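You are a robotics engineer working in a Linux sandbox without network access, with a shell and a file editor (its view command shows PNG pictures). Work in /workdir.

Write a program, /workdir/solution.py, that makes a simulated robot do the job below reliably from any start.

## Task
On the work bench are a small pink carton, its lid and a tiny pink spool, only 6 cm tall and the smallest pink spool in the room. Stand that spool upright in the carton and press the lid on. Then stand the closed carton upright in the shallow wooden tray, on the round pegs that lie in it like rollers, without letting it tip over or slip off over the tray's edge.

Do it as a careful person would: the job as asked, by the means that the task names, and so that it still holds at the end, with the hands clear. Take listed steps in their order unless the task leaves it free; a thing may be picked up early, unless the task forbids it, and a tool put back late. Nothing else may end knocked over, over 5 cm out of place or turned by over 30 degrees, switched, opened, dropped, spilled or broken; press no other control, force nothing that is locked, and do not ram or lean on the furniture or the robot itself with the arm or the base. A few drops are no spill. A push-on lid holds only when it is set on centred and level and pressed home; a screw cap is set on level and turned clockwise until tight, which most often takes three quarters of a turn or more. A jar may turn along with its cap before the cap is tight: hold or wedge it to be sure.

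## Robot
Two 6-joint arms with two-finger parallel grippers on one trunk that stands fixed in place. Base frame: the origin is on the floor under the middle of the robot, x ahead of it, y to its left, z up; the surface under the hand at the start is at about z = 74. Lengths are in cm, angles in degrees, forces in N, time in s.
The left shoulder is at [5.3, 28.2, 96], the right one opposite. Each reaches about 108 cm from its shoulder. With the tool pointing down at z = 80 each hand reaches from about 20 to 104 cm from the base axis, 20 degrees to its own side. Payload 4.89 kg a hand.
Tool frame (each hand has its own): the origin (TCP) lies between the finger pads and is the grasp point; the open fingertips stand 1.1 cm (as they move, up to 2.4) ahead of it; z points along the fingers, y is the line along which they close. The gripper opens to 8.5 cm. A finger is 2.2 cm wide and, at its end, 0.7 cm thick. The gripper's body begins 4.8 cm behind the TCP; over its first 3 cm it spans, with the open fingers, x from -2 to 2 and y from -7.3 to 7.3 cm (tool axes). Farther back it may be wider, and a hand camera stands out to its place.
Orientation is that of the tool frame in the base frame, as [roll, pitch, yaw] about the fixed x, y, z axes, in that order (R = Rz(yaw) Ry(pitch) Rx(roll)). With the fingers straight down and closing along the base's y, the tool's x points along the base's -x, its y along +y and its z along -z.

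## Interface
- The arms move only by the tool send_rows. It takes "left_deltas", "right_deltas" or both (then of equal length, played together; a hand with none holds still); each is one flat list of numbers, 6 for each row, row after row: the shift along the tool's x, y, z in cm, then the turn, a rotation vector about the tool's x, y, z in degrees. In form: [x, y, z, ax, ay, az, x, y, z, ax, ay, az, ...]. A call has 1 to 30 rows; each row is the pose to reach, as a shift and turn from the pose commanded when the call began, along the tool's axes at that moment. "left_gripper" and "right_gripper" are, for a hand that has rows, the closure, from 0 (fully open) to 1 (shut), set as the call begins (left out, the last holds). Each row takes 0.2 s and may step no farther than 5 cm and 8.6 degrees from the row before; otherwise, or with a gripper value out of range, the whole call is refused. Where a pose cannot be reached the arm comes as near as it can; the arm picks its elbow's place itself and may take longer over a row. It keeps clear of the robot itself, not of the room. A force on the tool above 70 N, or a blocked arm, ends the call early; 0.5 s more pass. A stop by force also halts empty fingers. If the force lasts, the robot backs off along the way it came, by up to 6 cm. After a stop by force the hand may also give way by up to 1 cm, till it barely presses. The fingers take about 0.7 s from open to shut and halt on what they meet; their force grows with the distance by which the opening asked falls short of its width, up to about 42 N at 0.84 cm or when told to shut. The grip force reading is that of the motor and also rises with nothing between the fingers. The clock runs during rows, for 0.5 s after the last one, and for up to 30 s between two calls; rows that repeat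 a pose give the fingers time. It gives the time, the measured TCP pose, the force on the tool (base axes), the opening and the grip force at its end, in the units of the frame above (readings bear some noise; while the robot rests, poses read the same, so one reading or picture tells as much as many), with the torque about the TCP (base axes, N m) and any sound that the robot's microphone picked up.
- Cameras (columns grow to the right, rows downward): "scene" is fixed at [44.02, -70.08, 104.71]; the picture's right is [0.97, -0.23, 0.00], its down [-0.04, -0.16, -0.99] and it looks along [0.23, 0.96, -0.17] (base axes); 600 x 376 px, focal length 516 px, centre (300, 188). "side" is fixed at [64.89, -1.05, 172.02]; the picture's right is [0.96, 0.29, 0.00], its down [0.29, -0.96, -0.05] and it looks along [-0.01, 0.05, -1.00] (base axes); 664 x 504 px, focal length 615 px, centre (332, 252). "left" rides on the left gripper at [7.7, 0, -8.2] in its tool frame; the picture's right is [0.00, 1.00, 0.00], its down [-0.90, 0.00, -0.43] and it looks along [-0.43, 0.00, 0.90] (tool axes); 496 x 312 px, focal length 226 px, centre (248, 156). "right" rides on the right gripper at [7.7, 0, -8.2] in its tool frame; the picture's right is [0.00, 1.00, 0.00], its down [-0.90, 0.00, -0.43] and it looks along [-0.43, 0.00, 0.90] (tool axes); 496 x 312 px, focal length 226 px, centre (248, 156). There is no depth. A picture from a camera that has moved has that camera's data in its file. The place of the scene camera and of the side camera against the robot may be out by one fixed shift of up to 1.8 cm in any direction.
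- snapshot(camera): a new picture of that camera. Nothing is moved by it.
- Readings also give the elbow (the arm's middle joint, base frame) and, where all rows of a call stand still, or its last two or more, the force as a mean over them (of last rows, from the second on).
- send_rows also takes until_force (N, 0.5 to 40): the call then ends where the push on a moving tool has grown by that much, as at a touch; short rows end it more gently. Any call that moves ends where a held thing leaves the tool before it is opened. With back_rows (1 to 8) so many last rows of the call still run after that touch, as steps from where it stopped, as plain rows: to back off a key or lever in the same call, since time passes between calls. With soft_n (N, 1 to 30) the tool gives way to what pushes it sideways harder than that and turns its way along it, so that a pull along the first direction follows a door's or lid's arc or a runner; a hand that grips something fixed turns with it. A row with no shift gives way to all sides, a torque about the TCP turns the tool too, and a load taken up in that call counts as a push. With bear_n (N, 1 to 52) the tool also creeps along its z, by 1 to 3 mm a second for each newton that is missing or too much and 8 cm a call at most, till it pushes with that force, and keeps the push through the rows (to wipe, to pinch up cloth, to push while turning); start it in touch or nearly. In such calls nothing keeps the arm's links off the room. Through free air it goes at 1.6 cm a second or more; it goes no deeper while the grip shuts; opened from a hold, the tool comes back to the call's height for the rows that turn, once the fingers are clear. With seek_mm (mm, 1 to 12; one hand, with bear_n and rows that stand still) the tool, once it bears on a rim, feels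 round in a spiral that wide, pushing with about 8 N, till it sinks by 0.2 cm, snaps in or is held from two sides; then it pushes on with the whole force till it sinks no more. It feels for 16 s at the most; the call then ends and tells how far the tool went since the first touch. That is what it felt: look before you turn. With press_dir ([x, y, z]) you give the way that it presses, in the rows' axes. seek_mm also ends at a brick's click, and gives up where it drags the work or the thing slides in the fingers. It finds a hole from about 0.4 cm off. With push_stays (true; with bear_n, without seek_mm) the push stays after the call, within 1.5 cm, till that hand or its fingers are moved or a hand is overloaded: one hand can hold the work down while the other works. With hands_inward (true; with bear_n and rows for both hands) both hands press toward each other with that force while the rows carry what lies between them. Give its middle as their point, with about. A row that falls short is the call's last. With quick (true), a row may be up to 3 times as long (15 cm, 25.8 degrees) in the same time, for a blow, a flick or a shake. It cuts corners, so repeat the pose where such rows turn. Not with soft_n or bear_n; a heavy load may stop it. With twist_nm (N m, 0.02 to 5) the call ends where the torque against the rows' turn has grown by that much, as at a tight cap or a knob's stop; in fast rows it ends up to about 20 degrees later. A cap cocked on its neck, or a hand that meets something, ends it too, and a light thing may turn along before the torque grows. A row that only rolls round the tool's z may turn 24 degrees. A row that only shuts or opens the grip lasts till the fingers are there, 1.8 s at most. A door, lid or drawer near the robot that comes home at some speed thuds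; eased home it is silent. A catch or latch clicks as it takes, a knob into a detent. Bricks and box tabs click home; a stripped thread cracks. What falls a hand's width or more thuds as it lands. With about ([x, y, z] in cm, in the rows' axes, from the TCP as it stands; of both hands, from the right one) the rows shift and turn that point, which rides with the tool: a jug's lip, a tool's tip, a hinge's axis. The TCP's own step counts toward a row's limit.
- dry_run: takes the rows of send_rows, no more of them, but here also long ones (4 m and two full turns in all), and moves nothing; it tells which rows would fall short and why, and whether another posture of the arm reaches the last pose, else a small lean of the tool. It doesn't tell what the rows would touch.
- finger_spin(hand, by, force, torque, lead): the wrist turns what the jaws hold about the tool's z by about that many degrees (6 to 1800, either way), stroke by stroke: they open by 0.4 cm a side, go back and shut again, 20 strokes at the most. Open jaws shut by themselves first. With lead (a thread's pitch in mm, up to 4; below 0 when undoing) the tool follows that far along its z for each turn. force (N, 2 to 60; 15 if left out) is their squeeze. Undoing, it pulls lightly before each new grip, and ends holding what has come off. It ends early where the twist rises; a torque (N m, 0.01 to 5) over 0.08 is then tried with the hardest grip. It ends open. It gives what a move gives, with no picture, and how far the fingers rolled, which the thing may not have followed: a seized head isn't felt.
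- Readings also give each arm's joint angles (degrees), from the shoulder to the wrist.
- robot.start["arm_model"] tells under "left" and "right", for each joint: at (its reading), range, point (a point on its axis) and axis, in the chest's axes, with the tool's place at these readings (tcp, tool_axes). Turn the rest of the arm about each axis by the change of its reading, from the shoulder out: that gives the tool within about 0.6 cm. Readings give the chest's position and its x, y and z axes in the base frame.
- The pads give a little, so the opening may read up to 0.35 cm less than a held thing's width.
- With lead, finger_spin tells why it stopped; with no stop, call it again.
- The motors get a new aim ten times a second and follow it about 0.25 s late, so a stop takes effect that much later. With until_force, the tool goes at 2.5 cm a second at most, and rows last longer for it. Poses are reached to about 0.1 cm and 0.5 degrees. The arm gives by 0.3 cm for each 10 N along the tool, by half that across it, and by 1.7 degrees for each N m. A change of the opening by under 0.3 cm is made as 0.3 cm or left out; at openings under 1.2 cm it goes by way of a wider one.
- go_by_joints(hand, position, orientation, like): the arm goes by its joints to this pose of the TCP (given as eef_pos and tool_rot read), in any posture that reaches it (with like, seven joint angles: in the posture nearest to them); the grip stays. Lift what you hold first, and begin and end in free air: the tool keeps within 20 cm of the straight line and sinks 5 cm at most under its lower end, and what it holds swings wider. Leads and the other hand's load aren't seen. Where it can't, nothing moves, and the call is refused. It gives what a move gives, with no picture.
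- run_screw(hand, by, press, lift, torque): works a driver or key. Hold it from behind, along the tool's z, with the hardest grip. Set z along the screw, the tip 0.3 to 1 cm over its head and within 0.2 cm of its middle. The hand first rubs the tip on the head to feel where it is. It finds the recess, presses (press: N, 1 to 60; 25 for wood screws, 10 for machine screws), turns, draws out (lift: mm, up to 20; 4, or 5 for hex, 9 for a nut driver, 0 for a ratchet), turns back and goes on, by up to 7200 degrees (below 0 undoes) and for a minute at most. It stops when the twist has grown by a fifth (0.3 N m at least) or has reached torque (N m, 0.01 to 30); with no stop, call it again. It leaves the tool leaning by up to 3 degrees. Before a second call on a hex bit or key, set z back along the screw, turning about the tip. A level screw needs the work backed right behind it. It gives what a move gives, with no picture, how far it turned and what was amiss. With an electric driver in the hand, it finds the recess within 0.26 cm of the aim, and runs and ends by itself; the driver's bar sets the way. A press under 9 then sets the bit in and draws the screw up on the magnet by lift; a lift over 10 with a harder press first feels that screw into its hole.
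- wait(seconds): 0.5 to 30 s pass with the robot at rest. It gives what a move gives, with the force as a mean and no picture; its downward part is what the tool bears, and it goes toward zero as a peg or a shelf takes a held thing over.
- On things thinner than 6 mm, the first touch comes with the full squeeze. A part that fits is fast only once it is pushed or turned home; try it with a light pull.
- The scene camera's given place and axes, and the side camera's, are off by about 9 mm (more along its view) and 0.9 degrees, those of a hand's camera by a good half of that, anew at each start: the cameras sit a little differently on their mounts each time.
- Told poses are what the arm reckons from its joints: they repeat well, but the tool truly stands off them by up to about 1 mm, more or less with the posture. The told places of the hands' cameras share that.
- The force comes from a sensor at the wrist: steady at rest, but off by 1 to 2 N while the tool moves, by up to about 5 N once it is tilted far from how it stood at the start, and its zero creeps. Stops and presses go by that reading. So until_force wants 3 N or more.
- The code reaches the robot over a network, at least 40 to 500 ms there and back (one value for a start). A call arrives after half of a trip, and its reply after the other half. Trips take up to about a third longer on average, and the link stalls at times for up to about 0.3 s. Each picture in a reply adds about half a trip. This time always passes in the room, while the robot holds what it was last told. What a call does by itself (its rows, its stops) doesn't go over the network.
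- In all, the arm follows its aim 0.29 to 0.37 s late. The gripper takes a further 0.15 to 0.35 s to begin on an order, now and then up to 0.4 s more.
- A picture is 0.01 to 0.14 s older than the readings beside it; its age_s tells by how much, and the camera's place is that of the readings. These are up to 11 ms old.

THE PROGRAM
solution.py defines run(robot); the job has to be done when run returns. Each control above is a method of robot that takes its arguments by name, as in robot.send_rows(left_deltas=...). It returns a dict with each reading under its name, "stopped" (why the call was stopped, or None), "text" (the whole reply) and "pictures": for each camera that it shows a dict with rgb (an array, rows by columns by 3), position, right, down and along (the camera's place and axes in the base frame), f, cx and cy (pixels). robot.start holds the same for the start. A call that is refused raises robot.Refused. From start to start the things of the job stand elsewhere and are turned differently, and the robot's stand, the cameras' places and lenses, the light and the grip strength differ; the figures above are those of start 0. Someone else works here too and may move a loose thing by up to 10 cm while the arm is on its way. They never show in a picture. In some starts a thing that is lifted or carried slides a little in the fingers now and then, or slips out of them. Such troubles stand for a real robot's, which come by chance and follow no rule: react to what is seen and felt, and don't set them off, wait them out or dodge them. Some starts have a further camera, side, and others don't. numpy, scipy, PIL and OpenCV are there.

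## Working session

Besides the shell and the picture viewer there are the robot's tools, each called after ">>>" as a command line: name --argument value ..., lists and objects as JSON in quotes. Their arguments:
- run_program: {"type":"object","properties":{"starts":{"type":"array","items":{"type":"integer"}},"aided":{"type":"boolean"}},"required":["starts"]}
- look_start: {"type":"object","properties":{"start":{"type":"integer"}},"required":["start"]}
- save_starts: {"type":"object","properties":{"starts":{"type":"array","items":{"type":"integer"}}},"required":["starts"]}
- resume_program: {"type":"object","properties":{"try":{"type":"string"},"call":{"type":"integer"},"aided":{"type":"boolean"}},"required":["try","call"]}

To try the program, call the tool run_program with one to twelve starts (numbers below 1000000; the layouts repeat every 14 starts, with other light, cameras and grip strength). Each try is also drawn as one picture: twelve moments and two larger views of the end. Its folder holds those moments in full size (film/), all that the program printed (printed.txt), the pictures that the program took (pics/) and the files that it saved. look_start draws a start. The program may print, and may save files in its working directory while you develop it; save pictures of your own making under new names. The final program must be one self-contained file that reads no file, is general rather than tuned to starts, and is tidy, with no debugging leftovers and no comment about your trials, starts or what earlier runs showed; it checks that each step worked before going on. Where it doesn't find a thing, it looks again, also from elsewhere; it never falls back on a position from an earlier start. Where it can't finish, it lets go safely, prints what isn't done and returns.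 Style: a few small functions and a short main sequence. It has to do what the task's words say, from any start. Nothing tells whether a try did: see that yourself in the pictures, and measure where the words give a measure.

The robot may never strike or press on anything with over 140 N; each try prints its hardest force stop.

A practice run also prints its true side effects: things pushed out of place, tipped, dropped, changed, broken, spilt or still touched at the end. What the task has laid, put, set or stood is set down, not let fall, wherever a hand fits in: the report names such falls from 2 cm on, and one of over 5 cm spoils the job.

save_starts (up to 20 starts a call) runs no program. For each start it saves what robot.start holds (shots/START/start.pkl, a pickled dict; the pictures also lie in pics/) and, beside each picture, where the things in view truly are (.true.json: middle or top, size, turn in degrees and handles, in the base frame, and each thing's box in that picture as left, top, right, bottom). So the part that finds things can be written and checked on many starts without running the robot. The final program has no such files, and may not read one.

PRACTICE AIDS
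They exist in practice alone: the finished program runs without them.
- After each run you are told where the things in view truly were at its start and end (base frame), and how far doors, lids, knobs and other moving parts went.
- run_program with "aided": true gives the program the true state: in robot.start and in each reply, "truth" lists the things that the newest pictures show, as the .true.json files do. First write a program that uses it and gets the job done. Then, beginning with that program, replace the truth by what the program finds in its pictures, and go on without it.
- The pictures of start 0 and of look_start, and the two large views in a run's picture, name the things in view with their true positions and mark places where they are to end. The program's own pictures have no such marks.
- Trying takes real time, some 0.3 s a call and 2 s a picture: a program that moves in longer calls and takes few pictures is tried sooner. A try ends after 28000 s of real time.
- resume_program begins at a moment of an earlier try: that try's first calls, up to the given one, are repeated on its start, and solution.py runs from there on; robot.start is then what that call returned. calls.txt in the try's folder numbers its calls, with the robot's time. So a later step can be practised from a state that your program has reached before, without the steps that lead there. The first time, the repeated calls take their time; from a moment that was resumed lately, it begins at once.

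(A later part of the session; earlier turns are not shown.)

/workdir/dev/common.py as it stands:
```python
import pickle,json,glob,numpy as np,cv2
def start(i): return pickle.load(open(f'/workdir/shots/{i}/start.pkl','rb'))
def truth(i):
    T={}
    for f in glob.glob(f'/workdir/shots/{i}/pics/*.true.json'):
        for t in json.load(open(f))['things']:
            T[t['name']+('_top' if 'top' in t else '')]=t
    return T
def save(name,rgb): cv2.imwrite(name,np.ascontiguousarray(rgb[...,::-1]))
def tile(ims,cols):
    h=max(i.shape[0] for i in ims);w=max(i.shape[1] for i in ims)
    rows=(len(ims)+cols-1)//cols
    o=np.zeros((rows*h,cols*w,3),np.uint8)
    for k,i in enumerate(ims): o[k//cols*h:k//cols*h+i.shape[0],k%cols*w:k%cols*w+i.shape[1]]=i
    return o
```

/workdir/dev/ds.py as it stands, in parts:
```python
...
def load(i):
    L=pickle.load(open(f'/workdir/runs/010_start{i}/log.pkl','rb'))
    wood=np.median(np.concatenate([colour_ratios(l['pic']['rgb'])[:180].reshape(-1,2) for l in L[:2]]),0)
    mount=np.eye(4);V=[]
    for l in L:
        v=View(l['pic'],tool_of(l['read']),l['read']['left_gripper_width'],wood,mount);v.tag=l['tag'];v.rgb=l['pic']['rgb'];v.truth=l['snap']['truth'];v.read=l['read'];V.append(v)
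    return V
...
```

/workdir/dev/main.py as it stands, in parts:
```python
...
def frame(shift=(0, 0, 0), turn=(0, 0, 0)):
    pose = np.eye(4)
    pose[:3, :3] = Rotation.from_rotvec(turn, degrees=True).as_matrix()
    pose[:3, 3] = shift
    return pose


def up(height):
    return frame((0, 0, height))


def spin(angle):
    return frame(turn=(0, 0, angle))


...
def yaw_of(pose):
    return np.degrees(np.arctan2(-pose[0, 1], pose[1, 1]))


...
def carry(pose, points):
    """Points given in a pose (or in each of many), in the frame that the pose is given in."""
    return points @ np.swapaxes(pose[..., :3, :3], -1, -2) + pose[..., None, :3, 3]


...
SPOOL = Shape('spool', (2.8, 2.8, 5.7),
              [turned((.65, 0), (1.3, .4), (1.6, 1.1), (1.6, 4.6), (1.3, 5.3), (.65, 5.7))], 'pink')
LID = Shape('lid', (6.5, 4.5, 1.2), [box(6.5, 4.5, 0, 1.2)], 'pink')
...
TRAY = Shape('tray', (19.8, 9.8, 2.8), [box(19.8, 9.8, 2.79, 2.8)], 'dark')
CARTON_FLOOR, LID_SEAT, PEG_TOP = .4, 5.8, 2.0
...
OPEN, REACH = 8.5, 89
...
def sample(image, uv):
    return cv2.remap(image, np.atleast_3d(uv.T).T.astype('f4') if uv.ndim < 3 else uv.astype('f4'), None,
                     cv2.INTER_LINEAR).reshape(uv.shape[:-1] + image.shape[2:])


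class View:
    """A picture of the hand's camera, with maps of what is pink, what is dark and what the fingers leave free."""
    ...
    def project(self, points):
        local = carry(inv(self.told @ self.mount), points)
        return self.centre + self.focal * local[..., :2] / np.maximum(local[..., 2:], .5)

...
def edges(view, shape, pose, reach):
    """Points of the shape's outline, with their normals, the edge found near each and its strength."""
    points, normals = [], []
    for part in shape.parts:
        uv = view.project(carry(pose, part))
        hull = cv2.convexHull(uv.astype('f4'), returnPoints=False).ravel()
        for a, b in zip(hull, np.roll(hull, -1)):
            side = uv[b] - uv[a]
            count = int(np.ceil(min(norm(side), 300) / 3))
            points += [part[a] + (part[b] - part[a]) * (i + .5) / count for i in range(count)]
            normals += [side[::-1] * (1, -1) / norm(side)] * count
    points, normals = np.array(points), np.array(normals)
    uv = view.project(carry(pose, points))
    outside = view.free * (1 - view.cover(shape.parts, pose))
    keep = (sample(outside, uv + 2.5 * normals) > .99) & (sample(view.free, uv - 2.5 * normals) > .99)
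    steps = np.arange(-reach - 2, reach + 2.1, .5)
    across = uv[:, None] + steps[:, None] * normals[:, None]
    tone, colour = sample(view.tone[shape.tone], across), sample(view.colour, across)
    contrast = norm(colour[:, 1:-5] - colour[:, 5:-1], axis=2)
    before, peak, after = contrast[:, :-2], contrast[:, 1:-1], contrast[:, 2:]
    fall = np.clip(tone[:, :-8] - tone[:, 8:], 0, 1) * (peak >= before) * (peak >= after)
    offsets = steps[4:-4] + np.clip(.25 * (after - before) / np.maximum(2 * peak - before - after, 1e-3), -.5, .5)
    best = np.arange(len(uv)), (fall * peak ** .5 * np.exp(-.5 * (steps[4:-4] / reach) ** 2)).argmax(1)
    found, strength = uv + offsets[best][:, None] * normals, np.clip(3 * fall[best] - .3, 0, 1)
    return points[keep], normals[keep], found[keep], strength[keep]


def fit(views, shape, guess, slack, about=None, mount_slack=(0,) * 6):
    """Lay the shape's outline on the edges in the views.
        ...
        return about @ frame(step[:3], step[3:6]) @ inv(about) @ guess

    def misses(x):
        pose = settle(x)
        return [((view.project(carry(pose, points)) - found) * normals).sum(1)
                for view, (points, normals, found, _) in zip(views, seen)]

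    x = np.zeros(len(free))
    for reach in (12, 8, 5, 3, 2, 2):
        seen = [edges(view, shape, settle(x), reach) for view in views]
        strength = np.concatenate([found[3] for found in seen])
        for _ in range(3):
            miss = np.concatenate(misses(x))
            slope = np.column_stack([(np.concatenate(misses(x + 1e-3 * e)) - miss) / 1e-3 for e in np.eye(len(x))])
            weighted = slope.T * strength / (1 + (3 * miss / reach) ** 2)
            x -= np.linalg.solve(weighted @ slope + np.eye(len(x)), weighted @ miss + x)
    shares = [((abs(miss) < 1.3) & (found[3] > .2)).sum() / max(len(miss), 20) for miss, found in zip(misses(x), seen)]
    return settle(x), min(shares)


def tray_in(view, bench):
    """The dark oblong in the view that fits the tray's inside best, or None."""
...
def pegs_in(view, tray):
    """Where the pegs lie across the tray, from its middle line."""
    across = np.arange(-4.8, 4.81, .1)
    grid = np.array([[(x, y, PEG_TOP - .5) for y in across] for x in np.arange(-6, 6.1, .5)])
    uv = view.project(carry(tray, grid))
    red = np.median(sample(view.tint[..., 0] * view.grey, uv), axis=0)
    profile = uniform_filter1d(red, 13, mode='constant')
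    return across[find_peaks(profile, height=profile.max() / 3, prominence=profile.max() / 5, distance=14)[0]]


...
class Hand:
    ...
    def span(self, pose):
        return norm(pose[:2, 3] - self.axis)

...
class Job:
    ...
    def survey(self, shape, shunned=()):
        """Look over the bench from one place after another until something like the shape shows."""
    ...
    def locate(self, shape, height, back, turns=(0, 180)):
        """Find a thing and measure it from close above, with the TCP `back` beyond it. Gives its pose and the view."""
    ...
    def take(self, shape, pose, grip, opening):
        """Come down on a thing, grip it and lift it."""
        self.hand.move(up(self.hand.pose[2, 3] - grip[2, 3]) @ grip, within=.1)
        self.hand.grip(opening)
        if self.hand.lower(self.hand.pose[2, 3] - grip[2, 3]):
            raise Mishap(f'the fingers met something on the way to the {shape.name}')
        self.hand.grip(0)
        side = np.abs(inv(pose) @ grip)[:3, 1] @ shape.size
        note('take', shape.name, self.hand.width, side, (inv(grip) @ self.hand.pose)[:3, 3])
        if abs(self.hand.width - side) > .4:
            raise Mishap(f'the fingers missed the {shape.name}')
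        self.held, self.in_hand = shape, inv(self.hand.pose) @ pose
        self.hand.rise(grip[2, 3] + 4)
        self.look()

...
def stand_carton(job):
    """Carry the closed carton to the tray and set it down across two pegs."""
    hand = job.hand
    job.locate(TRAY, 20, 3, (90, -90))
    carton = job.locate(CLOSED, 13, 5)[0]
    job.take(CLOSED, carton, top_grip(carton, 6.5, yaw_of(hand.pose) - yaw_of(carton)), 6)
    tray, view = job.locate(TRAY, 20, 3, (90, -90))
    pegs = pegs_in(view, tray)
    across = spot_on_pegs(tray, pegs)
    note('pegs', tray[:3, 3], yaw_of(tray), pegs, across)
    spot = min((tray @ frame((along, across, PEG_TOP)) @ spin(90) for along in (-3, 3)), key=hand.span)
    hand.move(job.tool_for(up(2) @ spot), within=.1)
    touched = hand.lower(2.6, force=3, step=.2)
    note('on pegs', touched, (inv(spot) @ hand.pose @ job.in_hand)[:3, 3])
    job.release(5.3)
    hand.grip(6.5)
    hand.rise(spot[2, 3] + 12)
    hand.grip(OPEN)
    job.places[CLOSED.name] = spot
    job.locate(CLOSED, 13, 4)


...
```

View /workdir/runs/011_start20/film.png

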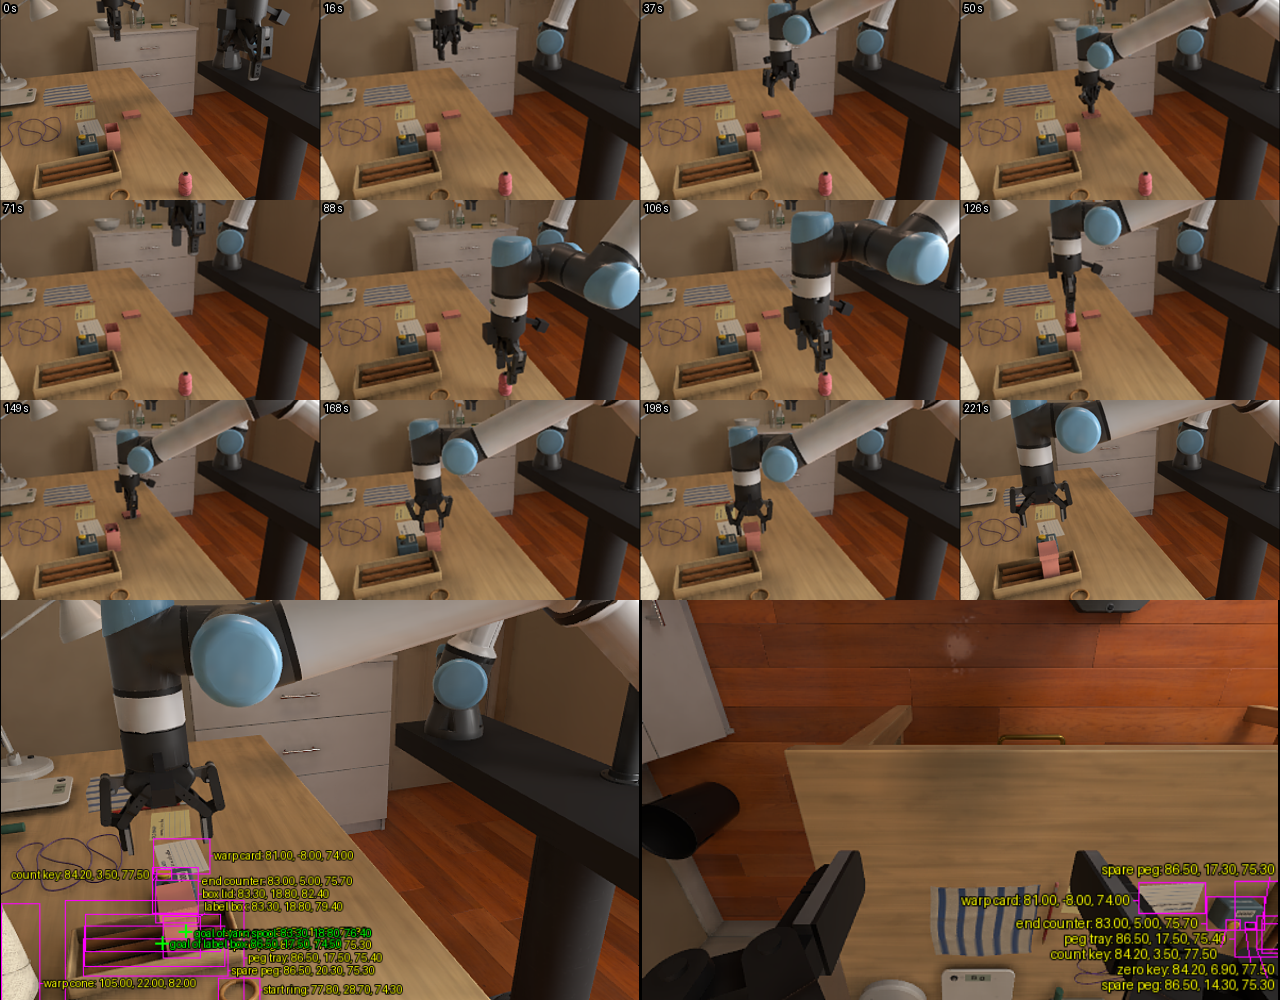

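```bash
cd /workdir/dev; cat > lg.py <<'E'
from common import *
import main,builtins
from main import *
main.note=lambda *a: None
def logs(run,final=True):
    L=pickle.load(open(glob.glob(f'/workdir/runs/{run}*/log.pkl')[0],'rb'));mount=L[-1]['mount'].copy();V=[]
    for e in L:
        v=View(e['pic'],e['tool'],e['width'],e['wood'],mount if final else e['mount']);v.rgb=e['pic']['rgb'];v.e=e;V.append(v)
    return V
def draw(v,shape,pose,z=3,r=None,reach=3):
    im=cv2.resize(v.rgb,None,fx=z,fy=z,interpolation=cv2.INTER_CUBIC)
    P,N,F,S=edges(v,shape,pose,reach)
    uv=v.project(carry(pose,P))
    for a,b,s in zip(uv,F,S):
        cv2.circle(im,tuple(np.round((a+.5)*z-.5).astype(int).tolist()),1,(0,255,0),-1)
        if s>.2: cv2.circle(im,tuple(np.round((b+.5)*z-.5).astype(int).tolist()),1,(255,255,0),-1)
    if r:
        c=np.round(v.project(carry(pose,np.vstack(shape.parts))).mean(0)*z).astype(int);im=np.pad(im,((r*z,)*2,(r*z,)*2,(0,0)))[max(c[1],0):max(c[1],0)+2*r*z,max(c[0],0):max(c[0],0)+2*r*z]
    return im
np.set_printoptions(precision=2,suppress=True,linewidth=200)
E
cat > t6.py <<'E'
from lg import *
ims=[]
for run,p in (('011_start20',(65.04,-12.94,74.05)),('011_start21',(59.99,-13.03,74.06))):
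    V=logs(run);T=frame(p)
    for v in V[4:12]:
        ims.append(draw(v,LID,T,3,45));P,q=fit([v],LID,T,(1,1,1,0,0,5));print(P[:3,3]-p,round(yaw_of(P),2),round(q,2),v.e['pic'].get('age_s'))
V=logs('011_start20')
for k in (20,23,24):
    v=V[k];P,q=fit([v],SPOOL,v.tool@v.e['in_hand'],(.1,.1,.1,.3,1.5,1),v.tool@up(1.8));ims.append(draw(v,SPOOL,P,3,45))
ims.append(draw(V[19],SPOOL,frame((62.55,32.64,74.03)),3,45))
o=tile(ims,7);v=V[33];T=tray_in(v,74.05);o=tile([o,tile([draw(v,TRAY,T,2),cv2.resize(V[34].rgb,None,fx=2,fy=2)],2)],1)
save('m1.png',o)
across = np.arange(-4.8, 4.81, .2)
grid = np.array([[(x, y, PEG_TOP - .5) for y in across] for x in np.arange(-6, 6.1, .5)]);uv=v.project(carry(T,grid))
print(np.c_[across,np.median(sample(v.colour,uv),0),np.median(sample(v.tint,uv),0)])
E
python t6.py
```

```text
[ 0.04 -0.06 -0.28] 0.06 1.0 0.034
[ 0.02 -0.02  0.01] 0.03 0.98 0.043
[-0.12 -0.06 -0.15] 0.1 0.89 0.054
[ 0.07 -0.04 -0.19] 0.55 0.92 0.05
[ 0.13  0.22 -0.4 ] 0.2 0.94 0.028
[-0.01 -0.02  0.05] 0.02 1.0 0.05
[ 0.02  0.06 -0.13] 0.05 1.0 0.046
[ 0.05 -0.05 -0.15] 0.22 0.97 0.049
[ 0.04 -0.05 -0.18] 0.21 1.0 0.053
[0.09 0.09 0.18] 0.14 0.9 0.053
[-0.11 -0.04 -0.15] 0.35 1.0 0.043
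[ 0.06 -0.06 -0.19] 0.67 1.0 0.023
[ 0.11  0.22 -0.41] 0.18 0.99 0.023
[-0.09 -0.02  0.18] 0.43 0.94 0.023
[ 0.    0.02 -0.06] 0.32 1.0 0.023
[-0.01  0.   -0.01] 0.61 0.97 0.056
[[ -4.8  154.69  89.21  73.     0.22  -0.22]
 [ -4.6  154.85  89.47  73.29   0.21  -0.22]
 [ -4.4  155.08  91.84  76.08   0.2   -0.22]
 [ -4.2  128.84  79.49  67.01   0.15  -0.24]
 [ -4.    63.03  34.23  22.72   0.24  -0.04]
 [ -3.8   73.35  42.21  21.97   0.23   0.15]
 [ -3.6   87.2   50.35  25.52   0.22   0.2 ]
 [ -3.4   97.96  57.91  30.12   0.21   0.17]
 [ -3.2  102.63  60.61  32.     0.2    0.17]
 [ -3.   106.65  63.96  34.11   0.19   0.16]
 [ -2.8  104.27  62.32  32.8    0.19   0.17]
 [ -2.6   95.17  58.05  30.78   0.17   0.16]
 [ -2.4   78.95  50.76  29.27   0.12   0.1 ]
 [ -2.2   58.06  39.48  22.7    0.06   0.07]
 [ -2.    56.26  40.56  24.96   0.01   0.01]
 [ -1.8   56.83  41.36  25.81   0.     0.01]
 [ -1.6   57.99  41.3   25.67   0.01   0.02]
 [ -1.4   57.57  41.28  25.16   0.02   0.03]
 [ -1.2   55.83  38.87  23.31   0.04   0.05]
 [ -1.    58.55  36.85  19.84   0.14   0.12]
 [ -0.8   67.5   35.57  15.44   0.28   0.29]
 [ -0.6   79.93  41.65  18.55   0.29   0.29]
 [ -0.4   89.25  49.15  24.68   0.26   0.21]
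 [ -0.2   92.37  51.99  25.15   0.25   0.22]
 [  0.    94.51  53.26  26.19   0.24   0.24]
 [  0.2   93.64  53.3   25.65   0.23   0.24]
 [  0.4   84.51  48.93  24.12   0.22   0.23]
 [  0.6   68.75  43.54  23.85   0.14   0.12]
 [  0.8   54.11  37.56  21.92   0.04   0.04]
 [  1.    57.46  40.83  25.23   0.01   0.01]
 [  1.2   64.12  45.33  28.82   0.01   0.  ]
 [  1.4   63.92  44.72  27.02   0.03   0.02]
 [  1.6   63.74  44.08  26.99   0.04   0.03]
 [  1.8   62.6   43.04  26.41   0.05   0.04]
 [  2.    65.61  40.81  22.82   0.13   0.11]
 [  2.2   71.78  38.32  16.4    0.28   0.3 ]
 [  2.4   82.22  44.59  20.28   0.27   0.27]
 [  2.6   92.85  52.64  26.91   0.23   0.19]
 [  2.8   94.12  54.68  27.68   0.22   0.2 ]
 [  3.    91.79  53.43  26.84   0.22   0.21]
 [  3.2   85.31  49.38  24.23   0.21   0.23]
 [  3.4   69.    39.71  18.57   0.21   0.26]
 [  3.6   50.99  31.22  16.05   0.15   0.15]
 [  3.8   41.76  27.12  14.81   0.08   0.11]
 [  4.    45.75  30.9   17.69   0.06   0.06]
 [  4.2   52.13  36.11  22.03   0.05   0.02]
 [  4.4   54.57  37.53  22.93   0.05   0.02]
 [  4.6   52.38  36.05  21.28   0.05   0.05]
 [  4.8   50.3   30.01  16.63   0.15   0.14]]
```

View /workdir/dev/m1.png

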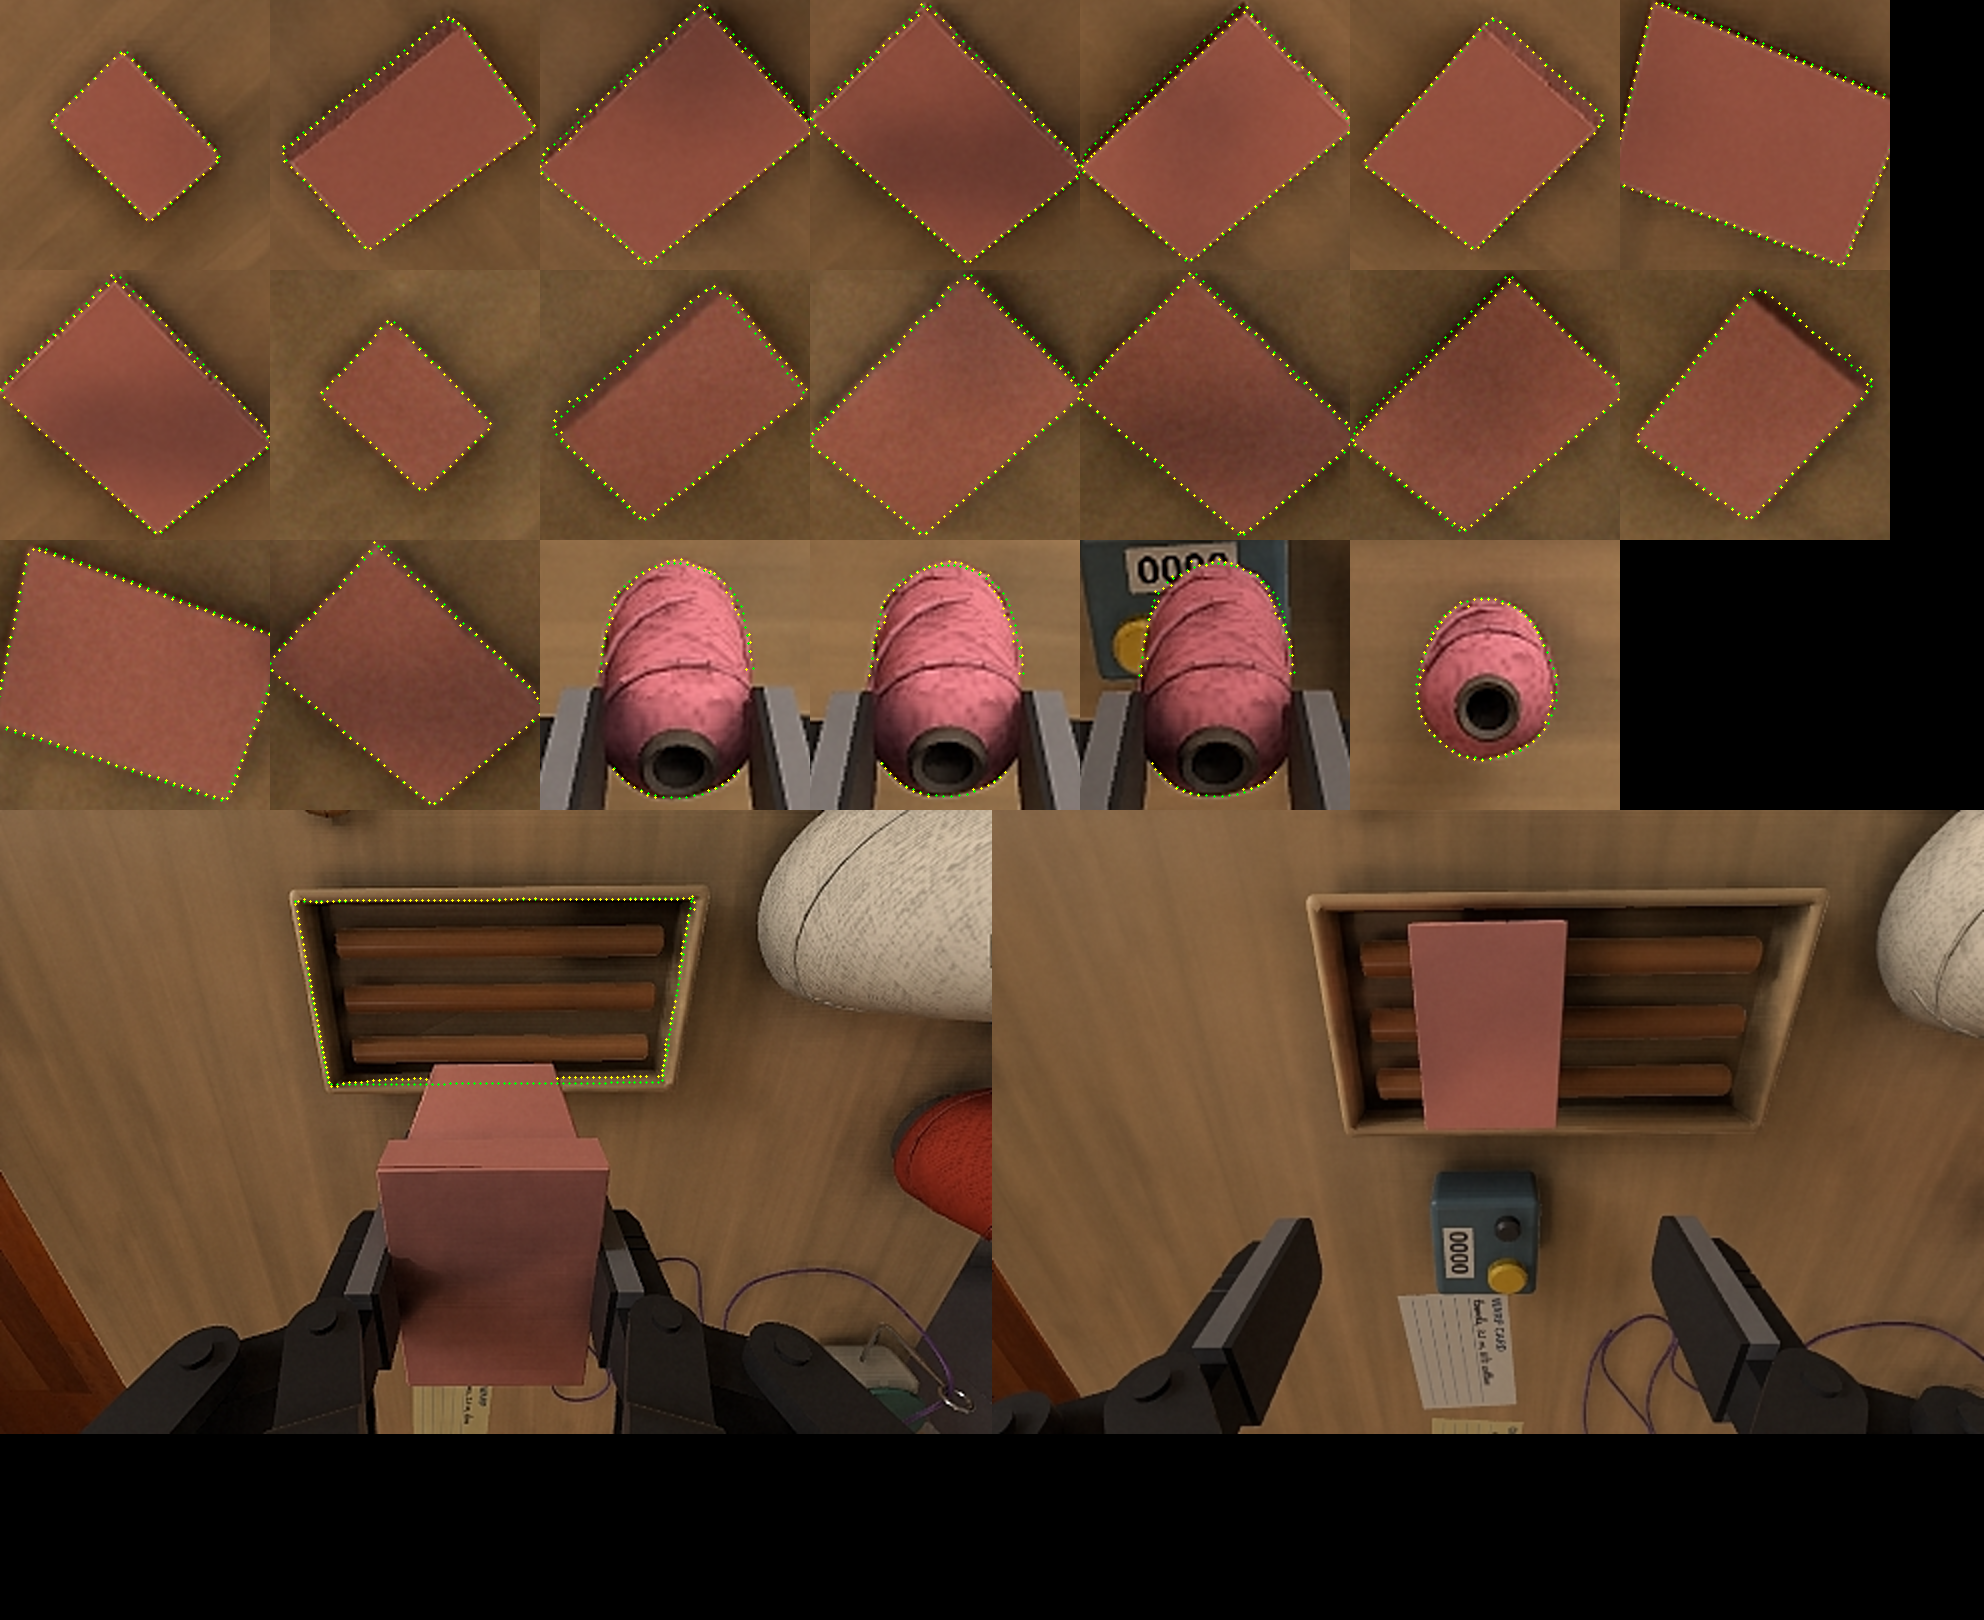

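```bash
cd /workdir/dev; python - <<'E'
s=open('main.py').read()
def rep(a,b,n=1):
    global s
    assert s.count(a)>=1,a
    s=s.replace(a,b)
rep("""    shares = [((abs(miss) < 1.3) & (found[3] > .2)).sum() / max(len(miss), 20) for miss, found in zip(misses(x), seen)]""",
"""    near = 2.2 if shape is SPOOL else 1.3
    shares = [((abs(miss) < near) & (found[3] > .1)).sum() / max(len(miss), 20) for miss, found in zip(misses(x), seen)]""")
rep("for reach in (12, 8, 5, 3, 2, 2):","for reach in (12, 8, 5, 3, 2.5, 2.5):")
rep("found, strength = uv + offsets[best][:, None] * normals, np.clip(3 * fall[best] - .3, 0, 1)","found = uv + offsets[best][:, None] * normals\n    strength = np.clip(3 * fall[best] - .3, 0, 1) * np.clip(peak[best] / 20, .2, 1)")
rep("side = np.abs(inv(pose) @ grip)[:3, 1] @ shape.size","side = shape.size[np.abs(inv(pose) @ grip)[:3, 1].argmax()]")
rep("""    red = np.median(sample(view.tint[..., 0] * view.grey, uv), axis=0)""","""    red = np.percentile(sample(view.tint.min(2) * view.grey * view.free, uv), 60, axis=0)""")
rep("tray, view = job.locate(TRAY, 20, 3, (90, -90))","tray, view = job.locate(TRAY, 22, 5, (90, -90))")
rep("    job.locate(TRAY, 20, 3, (90, -90))\n","    job.places[TRAY.name] = job.survey(TRAY)\n")
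rep("spot = min((tray @ frame((along, across, PEG_TOP)) @ spin(90) for along in (-3, 3)), key=hand.span)",
"spots = [tray @ frame((along, across, PEG_TOP)) @ spin(90) for along in (0, -1, 1, -2, 2, -3, 3, -4, 4, -5, 5)]\n    spot = min(spots, key=lambda spot: max(hand.span(spot), REACH))")
open('main.py','w').write(s)
E
cat main.py debug.py > ../solution.py
```

```text
(no output)
```

>>> run_program --starts '[21,22,23,24,25,26,27,28]'

```text
start 21: the program ran to its end; ended at 195 s after 109 calls; force stops 0; side effects: none; picture: runs/012_start21/film.png
truly, at the start (base frame, cm): yarn spool middle [57.1, 5.5, 76.8], turned 172.0 degrees; label box top [48.9, -9.8, 74.4], turned -26.0 degrees; label box middle [48.9, -9.8, 77.4], turned -26.0 degrees; peg tray top [81.5, 17.5, 74.5], turned -90.0 degrees; box lid middle [60.0, -13.0, 74.6], turned -90.0 degrees; start ring middle [72.8, 28.7, 74.3], turned -90.0 degrees; old warp slip middle [76.5, -22.5, 74.0], its own corners [[73.3, -15.9, 74.0], [72.2, -28.5, 74.0], [79.7, -29.2, 74.0], [80.8, -16.5, 74.0]], 100% lying open; warp card middle [76.0, -8.0, 74.0], turned -86.0 degrees; pencil middle [80.0, -31.5, 74.4], turned -2.0 degrees; spare peg middle [81.5, 20.3, 75.3], turned -90.0 degrees; spare peg middle [81.5, 17.3, 75.3], turned -90.0 degrees; peg tray middle [81.5, 17.5, 75.4], turned -90.0 degrees; zero key middle [79.2, 6.9, 77.5], slid to -0.0 (shut 0.0, open 0.4); spare peg middle [81.5, 14.3, 75.3], turned -90.0 degrees
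truly, at the end (base frame, cm): yarn spool middle [81.0, 18.8, 79.3], turned 21.0 degrees; label box top [81.1, 18.7, 76.4], turned 178.0 degrees; label box middle [81.1, 18.7, 79.4], turned 178.0 degrees; peg tray top [81.5, 17.5, 74.5], turned -90.0 degrees; box lid middle [81.1, 18.7, 82.4], turned 179.0 degrees; spare peg middle [81.5, 14.3, 75.3], turned -90.0 degrees; spare peg middle [81.5, 17.3, 75.3], turned -90.0 degrees; zero key middle [79.2, 6.9, 77.5], slid to -0.0 (shut 0.0, open 0.4); peg tray middle [81.5, 17.5, 75.4], turned -90.0 degrees; spare peg middle [81.5, 20.3, 75.3], turned -90.0 degrees; count key middle [79.2, 3.5, 77.5], slid to -0.0 (shut 0.0, open 0.4); end counter middle [78.0, 5.0, 75.7], turned -90.0 degrees; warp cone middle [100.0, 22.0, 82.0], turned -90.0 degrees; start ring middle [72.8, 28.7, 74.3], turned -90.0 degrees; warp card middle [76.0, -8.0, 74.0], turned -86.0 degrees; yarn cone middle [112.5, 19.0, 81.0], turned -90.0 degrees
truly, parts that move: zero key slides from 0 (shut) to 4 (open) mm: -0 at the start, -0 to -0 on the way, -0 at the end; count key slides from 0 (shut) to 4 (open) mm: -0 at the start, -0 to -0 on the way, -0 at the end; tool drawer slides from 0 (shut) to 300 (open) mm: 0 at the start, 0 to 0 on the way, 0 at the end; shuttle drawer slides from 0 (shut) to 300 (open) mm: 0 at the start, 0 to 0 on the way, 0 at the end
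done

start 22: the program ran to its end; ended at 165 s after 108 calls; force stops 0; side effects: none; picture: runs/012_start22/film.png
truly, at the start (base frame, cm): yarn spool middle [64.8, 20.0, 76.8], turned -39.0 degrees; label box top [53.0, -24.2, 74.4], turned -59.0 degrees; label box middle [53.0, -24.2, 77.4], turned -59.0 degrees; peg tray top [86.5, 12.5, 74.5], turned -90.0 degrees; start ring middle [77.8, 23.7, 74.3], turned -90.0 degrees; spare peg middle [86.5, 15.3, 75.3], turned -90.0 degrees; spare peg middle [86.5, 12.3, 75.3], turned -90.0 degrees; peg tray middle [86.5, 12.5, 75.4], turned -90.0 degrees; box lid middle [65.0, -18.0, 74.6], turned -90.0 degrees; spare peg middle [86.5, 9.3, 75.3], turned -90.0 degrees; warp yarn middle [91.9, 41.5, 74.2]; zero key middle [84.2, 1.9, 77.5], slid to -0.0 (shut 0.0, open 0.4); shuttle drawer middle [68.6, 25.7, 62.6], slid to 0.0 (shut 0.0, open 30.0); end counter middle [83.0, 0.0, 75.7], turned -90.0 degrees; count key middle [84.2, -1.5, 77.5], slid to -0.0 (shut 0.0, open 0.4); warp cone middle [105.0, 17.0, 82.0], turned -90.0 degrees
truly, at the end (base frame, cm): yarn spool middle [86.1, 13.8, 79.3], turned 143.0 degrees; label box top [86.3, 13.8, 76.4], turned 179.0 degrees; label box middle [86.3, 13.8, 79.4], turned 179.0 degrees; peg tray top [86.5, 12.5, 74.5], turned -90.0 degrees; box lid middle [86.3, 13.8, 82.4], turned 180.0 degrees; spare peg middle [86.5, 9.3, 75.3], turned -90.0 degrees; spare peg middle [86.5, 12.3, 75.3], turned -90.0 degrees; zero key middle [84.2, 1.9, 77.5], slid to -0.0 (shut 0.0, open 0.4); peg tray middle [86.5, 12.5, 75.4], turned -90.0 degrees; spare peg middle [86.5, 15.4, 75.3], turned -90.0 degrees; count key middle [84.2, -1.5, 77.5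], slid to -0.0 (shut 0.0, open 0.4); end counter middle [83.0, 0.0, 75.7], turned -90.0 degrees; warp cone middle [105.0, 17.0, 82.0], turned -90.0 degrees; start ring middle [77.8, 23.7, 74.3], turned -90.0 degrees; warp card middle [81.0, -13.0, 74.0], turned -86.0 degrees; yarn cone middle [117.5, 14.0, 81.0], turned -90.0 degrees
truly, parts that move: zero key slides from 0 (shut) to 4 (open) mm: -0 at the start, -0 to -0 on the way, -0 at the end; shuttle drawer slides from 0 (shut) to 300 (open) mm: 0 at the start, 0 to 0 on the way, 0 at the end; count key slides from 0 (shut) to 4 (open) mm: -0 at the start, -0 to -0 on the way, -0 at the end; tool drawer slides from 0 (shut) to 300 (open) mm: 0 at the start, 0 to 0 on the way, 0 at the end
done

start 23: the program ran to its end; ended at 159 s after 110 calls; force stops 0; side effects: none; picture: runs/012_start23/film.png
truly, at the start (base frame, cm): yarn spool middle [52.7, 0.3, 76.8], turned -173.0 degrees; label box top [54.6, -7.0, 74.4], turned -76.0 degrees; label box middle [54.6, -7.0, 77.4], turned -76.0 degrees; peg tray top [86.5, 17.5, 74.5], turned -90.0 degrees; pencil middle [85.0, -31.5, 74.4], turned -2.0 degrees; old warp slip middle [81.5, -22.5, 74.0], its own corners [[78.3, -15.8, 74.0], [77.2, -28.5, 74.0], [84.7, -29.2, 74.0], [85.8, -16.5, 74.0]], 100% lying open; box lid middle [65.0, -13.0, 74.6], turned -90.0 degrees; woven sample middle [87.7, -45.2, 74.1], its own corners [[77.1, -34.4, 74.2], [77.6, -56.1, 74.1], [97.6, -55.7, 74.1], [97.1, -34.0, 74.1]], 100% lying open; start ring middle [77.8, 28.7, 74.3], turned -90.0 degrees; tool drawer middle [68.6, -36.8, 62.6], slid to 0.0 (shut 0.0, open 30.0); warp card middle [81.0, -8.0, 74.0], turned -86.0 degrees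; spare peg middle [86.5, 20.3, 75.3], turned -90.0 degrees; spare peg middle [86.5, 17.3, 75.3], turned -90.0 degrees; peg tray middle [86.5, 17.5, 75.4], turned -90.0 degrees; spare peg middle [86.5, 14.3, 75.3], turned -90.0 degrees; zero key middle [84.2, 6.9, 77.5], slid to -0.0 (shut 0.0, open 0.4)
truly, at the end (base frame, cm): yarn spool middle [86.0, 18.6, 79.3], turned 35.0 degrees; label box top [86.2, 18.6, 76.4], turned 179.0 degrees; label box middle [86.2, 18.6, 79.4], turned 179.0 degrees; peg tray top [86.5, 17.5, 74.5], turned -90.0 degrees; box lid middle [86.2, 18.6, 82.4], turned 179.0 degrees; spare peg middle [86.5, 14.3, 75.3], turned -90.0 degrees; spare peg middle [86.5, 17.3, 75.3], turned -90.0 degrees; zero key middle [84.2, 6.9, 77.5], slid to -0.0 (shut 0.0, open 0.4); peg tray middle [86.5, 17.5, 75.4], turned -90.0 degrees; spare peg middle [86.5, 20.4, 75.3], turned -90.0 degrees; count key middle [84.2, 3.5, 77.5], slid to -0.0 (shut 0.0, open 0.4); end counter middle [83.0, 5.0, 75.7], turned -90.0 degrees; warp cone middle [105.0, 22.0, 82.0], turned -90.0 degrees; start ring middle [77.8, 28.7, 74.3], turned -90.0 degrees; warp card middle [81.0, -8.0, 74.0], turned -86.0 degrees; yarn cone middle [117.5, 19.0, 81.0], turned -90.0 degrees
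truly, parts that move: tool drawer slides from 0 (shut) to 300 (open) mm: 0 at the start, 0 to 0 on the way, 0 at the end; zero key slides from 0 (shut) to 4 (open) mm: -0 at the start, -0 to -0 on the way, -0 at the end; shuttle drawer slides from 0 (shut) to 300 (open) mm: 0 at the start, 0 to 0 on the way, 0 at the end; count key slides from 0 (shut) to 4 (open) mm: -0 at the start, -0 to -0 on the way, -0 at the end
done

start 24: the program ran to its end; ended at 192 s after 107 calls; force stops 0; side effects: none; picture: runs/012_start24/film.png
truly, at the start (base frame, cm): yarn spool middle [65.3, 10.3, 76.8], turned 2.0 degrees; label box top [74.9, 6.0, 74.4], turned 38.0 degrees; label box middle [74.9, 6.0, 77.4], turned 38.0 degrees; peg tray top [86.5, 17.5, 74.5], turned -90.0 degrees; start ring middle [77.8, 28.7, 74.3], turned -90.0 degrees; box lid middle [65.0, -13.0, 74.6], turned -90.0 degrees; spare peg middle [86.5, 20.3, 75.3], turned -90.0 degrees; spare peg middle [86.5, 17.3, 75.3], turned -90.0 degrees; peg tray middle [86.5, 17.5, 75.4], turned -90.0 degrees; shuttle drawer middle [68.6, 30.7, 62.6], slid to 0.0 (shut 0.0, open 30.0); spare peg middle [86.5, 14.3, 75.3], turned -90.0 degrees; zero key middle [84.2, 6.9, 77.5], slid to -0.0 (shut 0.0, open 0.4); old warp slip middle [81.5, -22.5, 74.0], its own corners [[78.3, -15.9, 74.0], [77.2, -28.5, 74.0], [84.7, -29.2, 74.0], [85.8, -16.5, 74.0]], 100% lying open; warp yarn middle [91.9, 46.5, 74.2]; end counter middle [83.0, 5.0, 75.7], turned -90.0 degrees; count key middle [84.2, 3.5, 77.5], slid to -0.0 (shut 0.0, open 0.4)
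truly, at the end (base frame, cm): yarn spool middle [86.4, 18.7, 79.3], turned 1.0 degrees; label box top [86.3, 18.7, 76.4], turned -1.0 degrees; label box middle [86.3, 18.7, 79.4], turned -1.0 degrees; peg tray top [86.5, 17.5, 74.5], turned -90.0 degrees; box lid middle [86.3, 18.7, 82.4], turned 179.0 degrees; spare peg middle [86.5, 14.3, 75.3], turned -90.0 degrees; spare peg middle [86.5, 17.3, 75.3], turned -90.0 degrees; zero key middle [84.2, 6.9, 77.5], slid to -0.0 (shut 0.0, open 0.4); peg tray middle [86.5, 17.5, 75.4], turned -90.0 degrees; spare peg middle [86.5, 20.3, 75.3], turned -90.0 degrees; count key middle [84.2, 3.5, 77.5], slid to -0.0 (shut 0.0, open 0.4); end counter middle [83.0, 5.0, 75.7], turned -90.0 degrees; warp cone middle [105.0, 22.0, 82.0], turned -90.0 degrees; start ring middle [77.8, 28.7, 74.3], turned -90.0 degrees; warp card middle [81.0, -8.0, 74.0], turned -86.0 degrees; yarn cone middle [117.5, 19.0, 81.0], turned -90.0 degrees
truly, parts that move: shuttle drawer slides from 0 (shut) to 300 (open) mm: 0 at the start, 0 to 0 on the way, 0 at the end; zero key slides from 0 (shut) to 4 (open) mm: -0 at the start, -0 to -0 on the way, -0 at the end; count key slides from 0 (shut) to 4 (open) mm: -0 at the start, -0 to -0 on the way, -0 at the end; tool drawer slides from 0 (shut) to 300 (open) mm: 0 at the start, 0 to 0 on the way, 0 at the end
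done

start 25: the program ran to its end; ended at 151 s after 106 calls; force stops 0; side effects: none; picture: runs/012_start25/film.png
truly, at the start (base frame, cm): yarn spool middle [66.7, 9.9, 76.8], turned 51.0 degrees; label box top [52.4, 3.8, 74.4], turned 39.0 degrees; label box middle [52.4, 3.8, 77.4], turned 39.0 degrees; peg tray top [86.5, 22.5, 74.5], turned -90.0 degrees; box lid middle [65.0, -8.0, 74.6], turned -90.0 degrees; start ring middle [77.8, 33.7, 74.3], turned -90.0 degrees
truly, at the end (base frame, cm): yarn spool middle [86.5, 23.7, 79.3], turned 53.0 degrees; label box top [86.3, 23.7, 76.4], turned -1.0 degrees; label box middle [86.3, 23.7, 79.4], turned -1.0 degrees; peg tray top [86.5, 22.5, 74.5], turned -90.0 degrees; box lid middle [86.3, 23.7, 82.4], turned 179.0 degrees; spare peg middle [86.5, 19.3, 75.3], turned -90.0 degrees; spare peg middle [86.5, 22.3, 75.3], turned -90.0 degrees; zero key middle [84.2, 11.9, 77.5], slid to -0.0 (shut 0.0, open 0.4); peg tray middle [86.5, 22.5, 75.4], turned -90.0 degrees; spare peg middle [86.5, 25.3, 75.3], turned -90.0 degrees; count key middle [84.2, 8.5, 77.5], slid to -0.0 (shut 0.0, open 0.4); end counter middle [83.0, 10.0, 75.7], turned -90.0 degrees; warp cone middle [105.0, 27.0, 82.0], turned -90.0 degrees; start ring middle [77.8, 33.7, 74.3], turned -90.0 degrees; warp card middle [81.0, -3.0, 74.0], turned -86.0 degrees; yarn cone middle [117.5, 24.0, 81.0], turned -90.0 degrees
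truly, parts that move: zero key slides from 0 (shut) to 4 (open) mm: -0 at the start, -0 to -0 on the way, -0 at the end; count key slides from 0 (shut) to 4 (open) mm: -0 at the start, -0 to -0 on the way, -0 at the end; tool drawer slides from 0 (shut) to 300 (open) mm: 0 at the start, 0 to 0 on the way, 0 at the end; shuttle drawer slides from 0 (shut) to 300 (open) mm: 0 at the start, 0 to 0 on the way, 0 at the end
done

start 26: the program ran to its end; ended at 157 s after 87 calls; force stops 0; side effects: none; picture: runs/012_start26/film.png
truly, at the start (base frame, cm): yarn spool middle [67.1, 16.9, 76.8], turned 109.0 degrees; label box top [67.8, -3.4, 74.4], turned 155.0 degrees; label box middle [67.8, -3.4, 77.4], turned 155.0 degrees; peg tray top [86.5, 17.5, 74.5], turned -90.0 degrees; box lid middle [65.0, -13.0, 74.6], turned -90.0 degrees; old warp slip middle [81.5, -22.5, 74.0], its own corners [[78.3, -15.9, 74.0], [77.2, -28.5, 74.0], [84.7, -29.2, 74.0], [85.8, -16.5, 74.0]], 100% lying open; warp card middle [81.0, -8.0, 74.0], turned -86.0 degrees; start ring middle [77.8, 28.7, 74.3], turned -90.0 degrees
truly, at the end (base frame, cm): yarn spool middle [67.1, 16.9, 76.8], turned 109.0 degrees; label box top [69.8, 3.4, 74.4], turned 153.0 degrees; label box middle [69.8, 3.4, 77.4], turned 153.0 degrees; peg tray top [86.5, 17.5, 74.5], turned -90.0 degrees; box lid middle [65.0, -13.0, 74.6], turned -90.0 degrees; warp card middle [81.0, -8.0, 74.0], turned -86.0 degrees; old warp slip middle [81.5, -22.5, 74.0], its own corners [[78.3, -15.9, 74.0], [77.2, -28.5, 74.0], [84.7, -29.2, 74.0], [85.8, -16.5, 74.0]], 100% lying open; count key middle [84.2, 3.5, 77.5], slid to -0.0 (shut 0.0, open 0.4); end counter middle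 [83.0, 5.0, 75.7], turned -90.0 degrees; zero key middle [84.2, 6.9, 77.5], slid to -0.0 (shut 0.0, open 0.4); pencil middle [85.0, -31.5, 74.4], turned -2.0 degrees; tool drawer middle [68.6, -36.8, 62.6], slid to 0.0 (shut 0.0, open 30.0); spare peg middle [86.5, 14.3, 75.3], turned -90.0 degrees; spare peg middle [86.5, 17.3, 75.3], turned -90.0 degrees; peg tray middle [86.5, 17.5, 75.4], turned -90.0 degrees; leftover yarn middle [104.1, -13.4, 75.7]
truly, parts that move: zero key slides from 0 (shut) to 4 (open) mm: -0 at the start, -0 to -0 on the way, -0 at the end; count key slides from 0 (shut) to 4 (open) mm: -0 at the start, -0 to -0 on the way, -0 at the end; tool drawer slides from 0 (shut) to 300 (open) mm: 0 at the start, 0 to 0 on the way, 0 at the end
calibrate: the lid was not where the fingers felt for it
calibrate: the lid was not where the fingers felt for it
calibrate: the lid was not where the fingers felt for it
not done: calibrate

start 27: the program ran to its end; ended at 172 s after 107 calls; force stops 0; side effects: none; picture: runs/012_start27/film.png
truly, at the start (base frame, cm): yarn spool middle [74.4, 29.8, 76.8], turned -70.0 degrees; label box top [56.4, -8.1, 74.4], turned -111.0 degrees; label box middle [56.4, -8.1, 77.4], turned -111.0 degrees; peg tray top [86.5, 12.5, 74.5], turned -90.0 degrees; box lid middle [65.0, -18.0, 74.6], turned -90.0 degrees; start ring middle [77.8, 23.7, 74.3], turned -90.0 degrees; old warp slip middle [81.5, -27.5, 74.0], its own corners [[78.3, -20.9, 74.0], [77.2, -33.5, 74.0], [84.7, -34.2, 74.0], [85.8, -21.5, 74.0]], 100% lying open; warp card middle [81.0, -13.0, 74.0], turned -86.0 degrees; spare peg middle [86.5, 15.3, 75.3], turned -90.0 degrees; spare peg middle [86.5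, 12.3, 75.3], turned -90.0 degrees; count key middle [84.2, -1.5, 77.5], slid to -0.0 (shut 0.0, open 0.4); pencil middle [85.0, -36.5, 74.4], turned -2.0 degrees; peg tray middle [86.5, 12.5, 75.4], turned -90.0 degrees; spare peg middle [86.5, 9.3, 75.3], turned -90.0 degrees; end counter middle [83.0, 0.0, 75.7], turned -90.0 degrees; zero key middle [84.2, 1.9, 77.5], slid to -0.0 (shut 0.0, open 0.4)
truly, at the end (base frame, cm): yarn spool middle [86.2, 13.5, 79.3], turned 110.0 degrees; label box top [86.3, 13.6, 76.4], turned 180.0 degrees; label box middle [86.3, 13.6, 79.4], turned 180.0 degrees; peg tray top [86.5, 12.5, 74.5], turned -90.0 degrees; box lid middle [86.3, 13.6, 82.4], turned 180.0 degrees; spare peg middle [86.5, 9.3, 75.3], turned -90.0 degrees; spare peg middle [86.5, 12.3, 75.3], turned -90.0 degrees; zero key middle [84.2, 1.9, 77.5], slid to -0.0 (shut 0.0, open 0.4); peg tray middle [86.5, 12.5, 75.4], turned -90.0 degrees; spare peg middle [86.5, 15.3, 75.3], turned -90.0 degrees; count key middle [84.2, -1.5, 77.5], slid to -0.0 (shut 0.0, open 0.4); end counter middle [83.0, 0.0, 75.7], turned -90.0 degrees; warp cone middle [105.0, 17.0, 82.0], turned -90.0 degrees; start ring middle [77.8, 23.7, 74.3], turned -90.0 degrees; warp card middle [81.0, -13.0, 74.0], turned -86.0 degrees; yarn cone middle [117.5, 14.0, 81.0], turned -90.0 degrees
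truly, parts that move: count key slides from 0 (shut) to 4 (open) mm: -0 at the start, -0 to -0 on the way, -0 at the end; zero key slides from 0 (shut) to 4 (open) mm: -0 at the start, -0 to -0 on the way, -0 at the end; shuttle drawer slides from 0 (shut) to 300 (open) mm: 0 at the start, 0 to 0 on the way, 0 at the end
done

start 28: the program ran to its end; ended at 174 s after 110 calls; force stops 0; side effects: none; picture: runs/012_start28/film.png
truly, at the start (base frame, cm): yarn spool middle [60.9, -5.3, 76.8], turned -58.0 degrees; label box top [69.3, 18.1, 74.4], turned 82.0 degrees; label box middle [69.3, 18.1, 77.4], turned 82.0 degrees; peg tray top [91.5, 17.5, 74.5], turned -90.0 degrees; box lid middle [70.0, -13.0, 74.6], turned -90.0 degrees; start ring middle [82.8, 28.7, 74.3], turned -90.0 degrees; shuttle drawer middle [73.6, 30.7, 62.6], slid to 0.0 (shut 0.0, open 30.0)
truly, at the end (base frame, cm): yarn spool middle [91.3, 18.8, 79.3], turned -29.0 degrees; label box top [91.2, 18.8, 76.4], turned 180.0 degrees; label box middle [91.2, 18.8, 79.4], turned 180.0 degrees; peg tray top [91.5, 17.5, 74.5], turned -90.0 degrees; box lid middle [91.2, 18.8, 82.4], turned 0.0 degrees; spare peg middle [91.5, 20.3, 75.3], turned -90.0 degrees; spare peg middle [91.5, 17.3, 75.3], turned -90.0 degrees; peg tray middle [91.5, 17.5, 75.4], turned -90.0 degrees; spare peg middle [91.5, 14.3, 75.3], turned -90.0 degrees; start ring middle [82.8, 28.7, 74.3], turned -90.0 degrees; zero key middle [89.2, 6.9, 77.5], slid to -0.0 (shut 0.0, open 0.4); warp cone middle [110.0, 22.0, 82.0], turned -90.0 degrees; end counter middle [88.0, 5.0, 75.7], turned -90.0 degrees; count key middle [89.2, 3.5, 77.5], slid to -0.0 (shut 0.0, open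 0.4); warp yarn middle [96.9, 46.5, 74.2]; shuttle drawer middle [73.6, 30.7, 62.6], slid to 0.0 (shut 0.0, open 30.0)
truly, parts that move: shuttle drawer slides from 0 (shut) to 300 (open) mm: 0 at the start, 0 to 0 on the way, 0 at the end; count key slides from 0 (shut) to 4 (open) mm: -0 at the start, -0 to -0 on the way, -0 at the end; zero key slides from 0 (shut) to 4 (open) mm: -0 at the start, -0 to -0 on the way, -0 at the end; tool drawer slides from 0 (shut) to 300 (open) mm: 0 at the start, 0 to 0 on the way, 0 at the end
done
```

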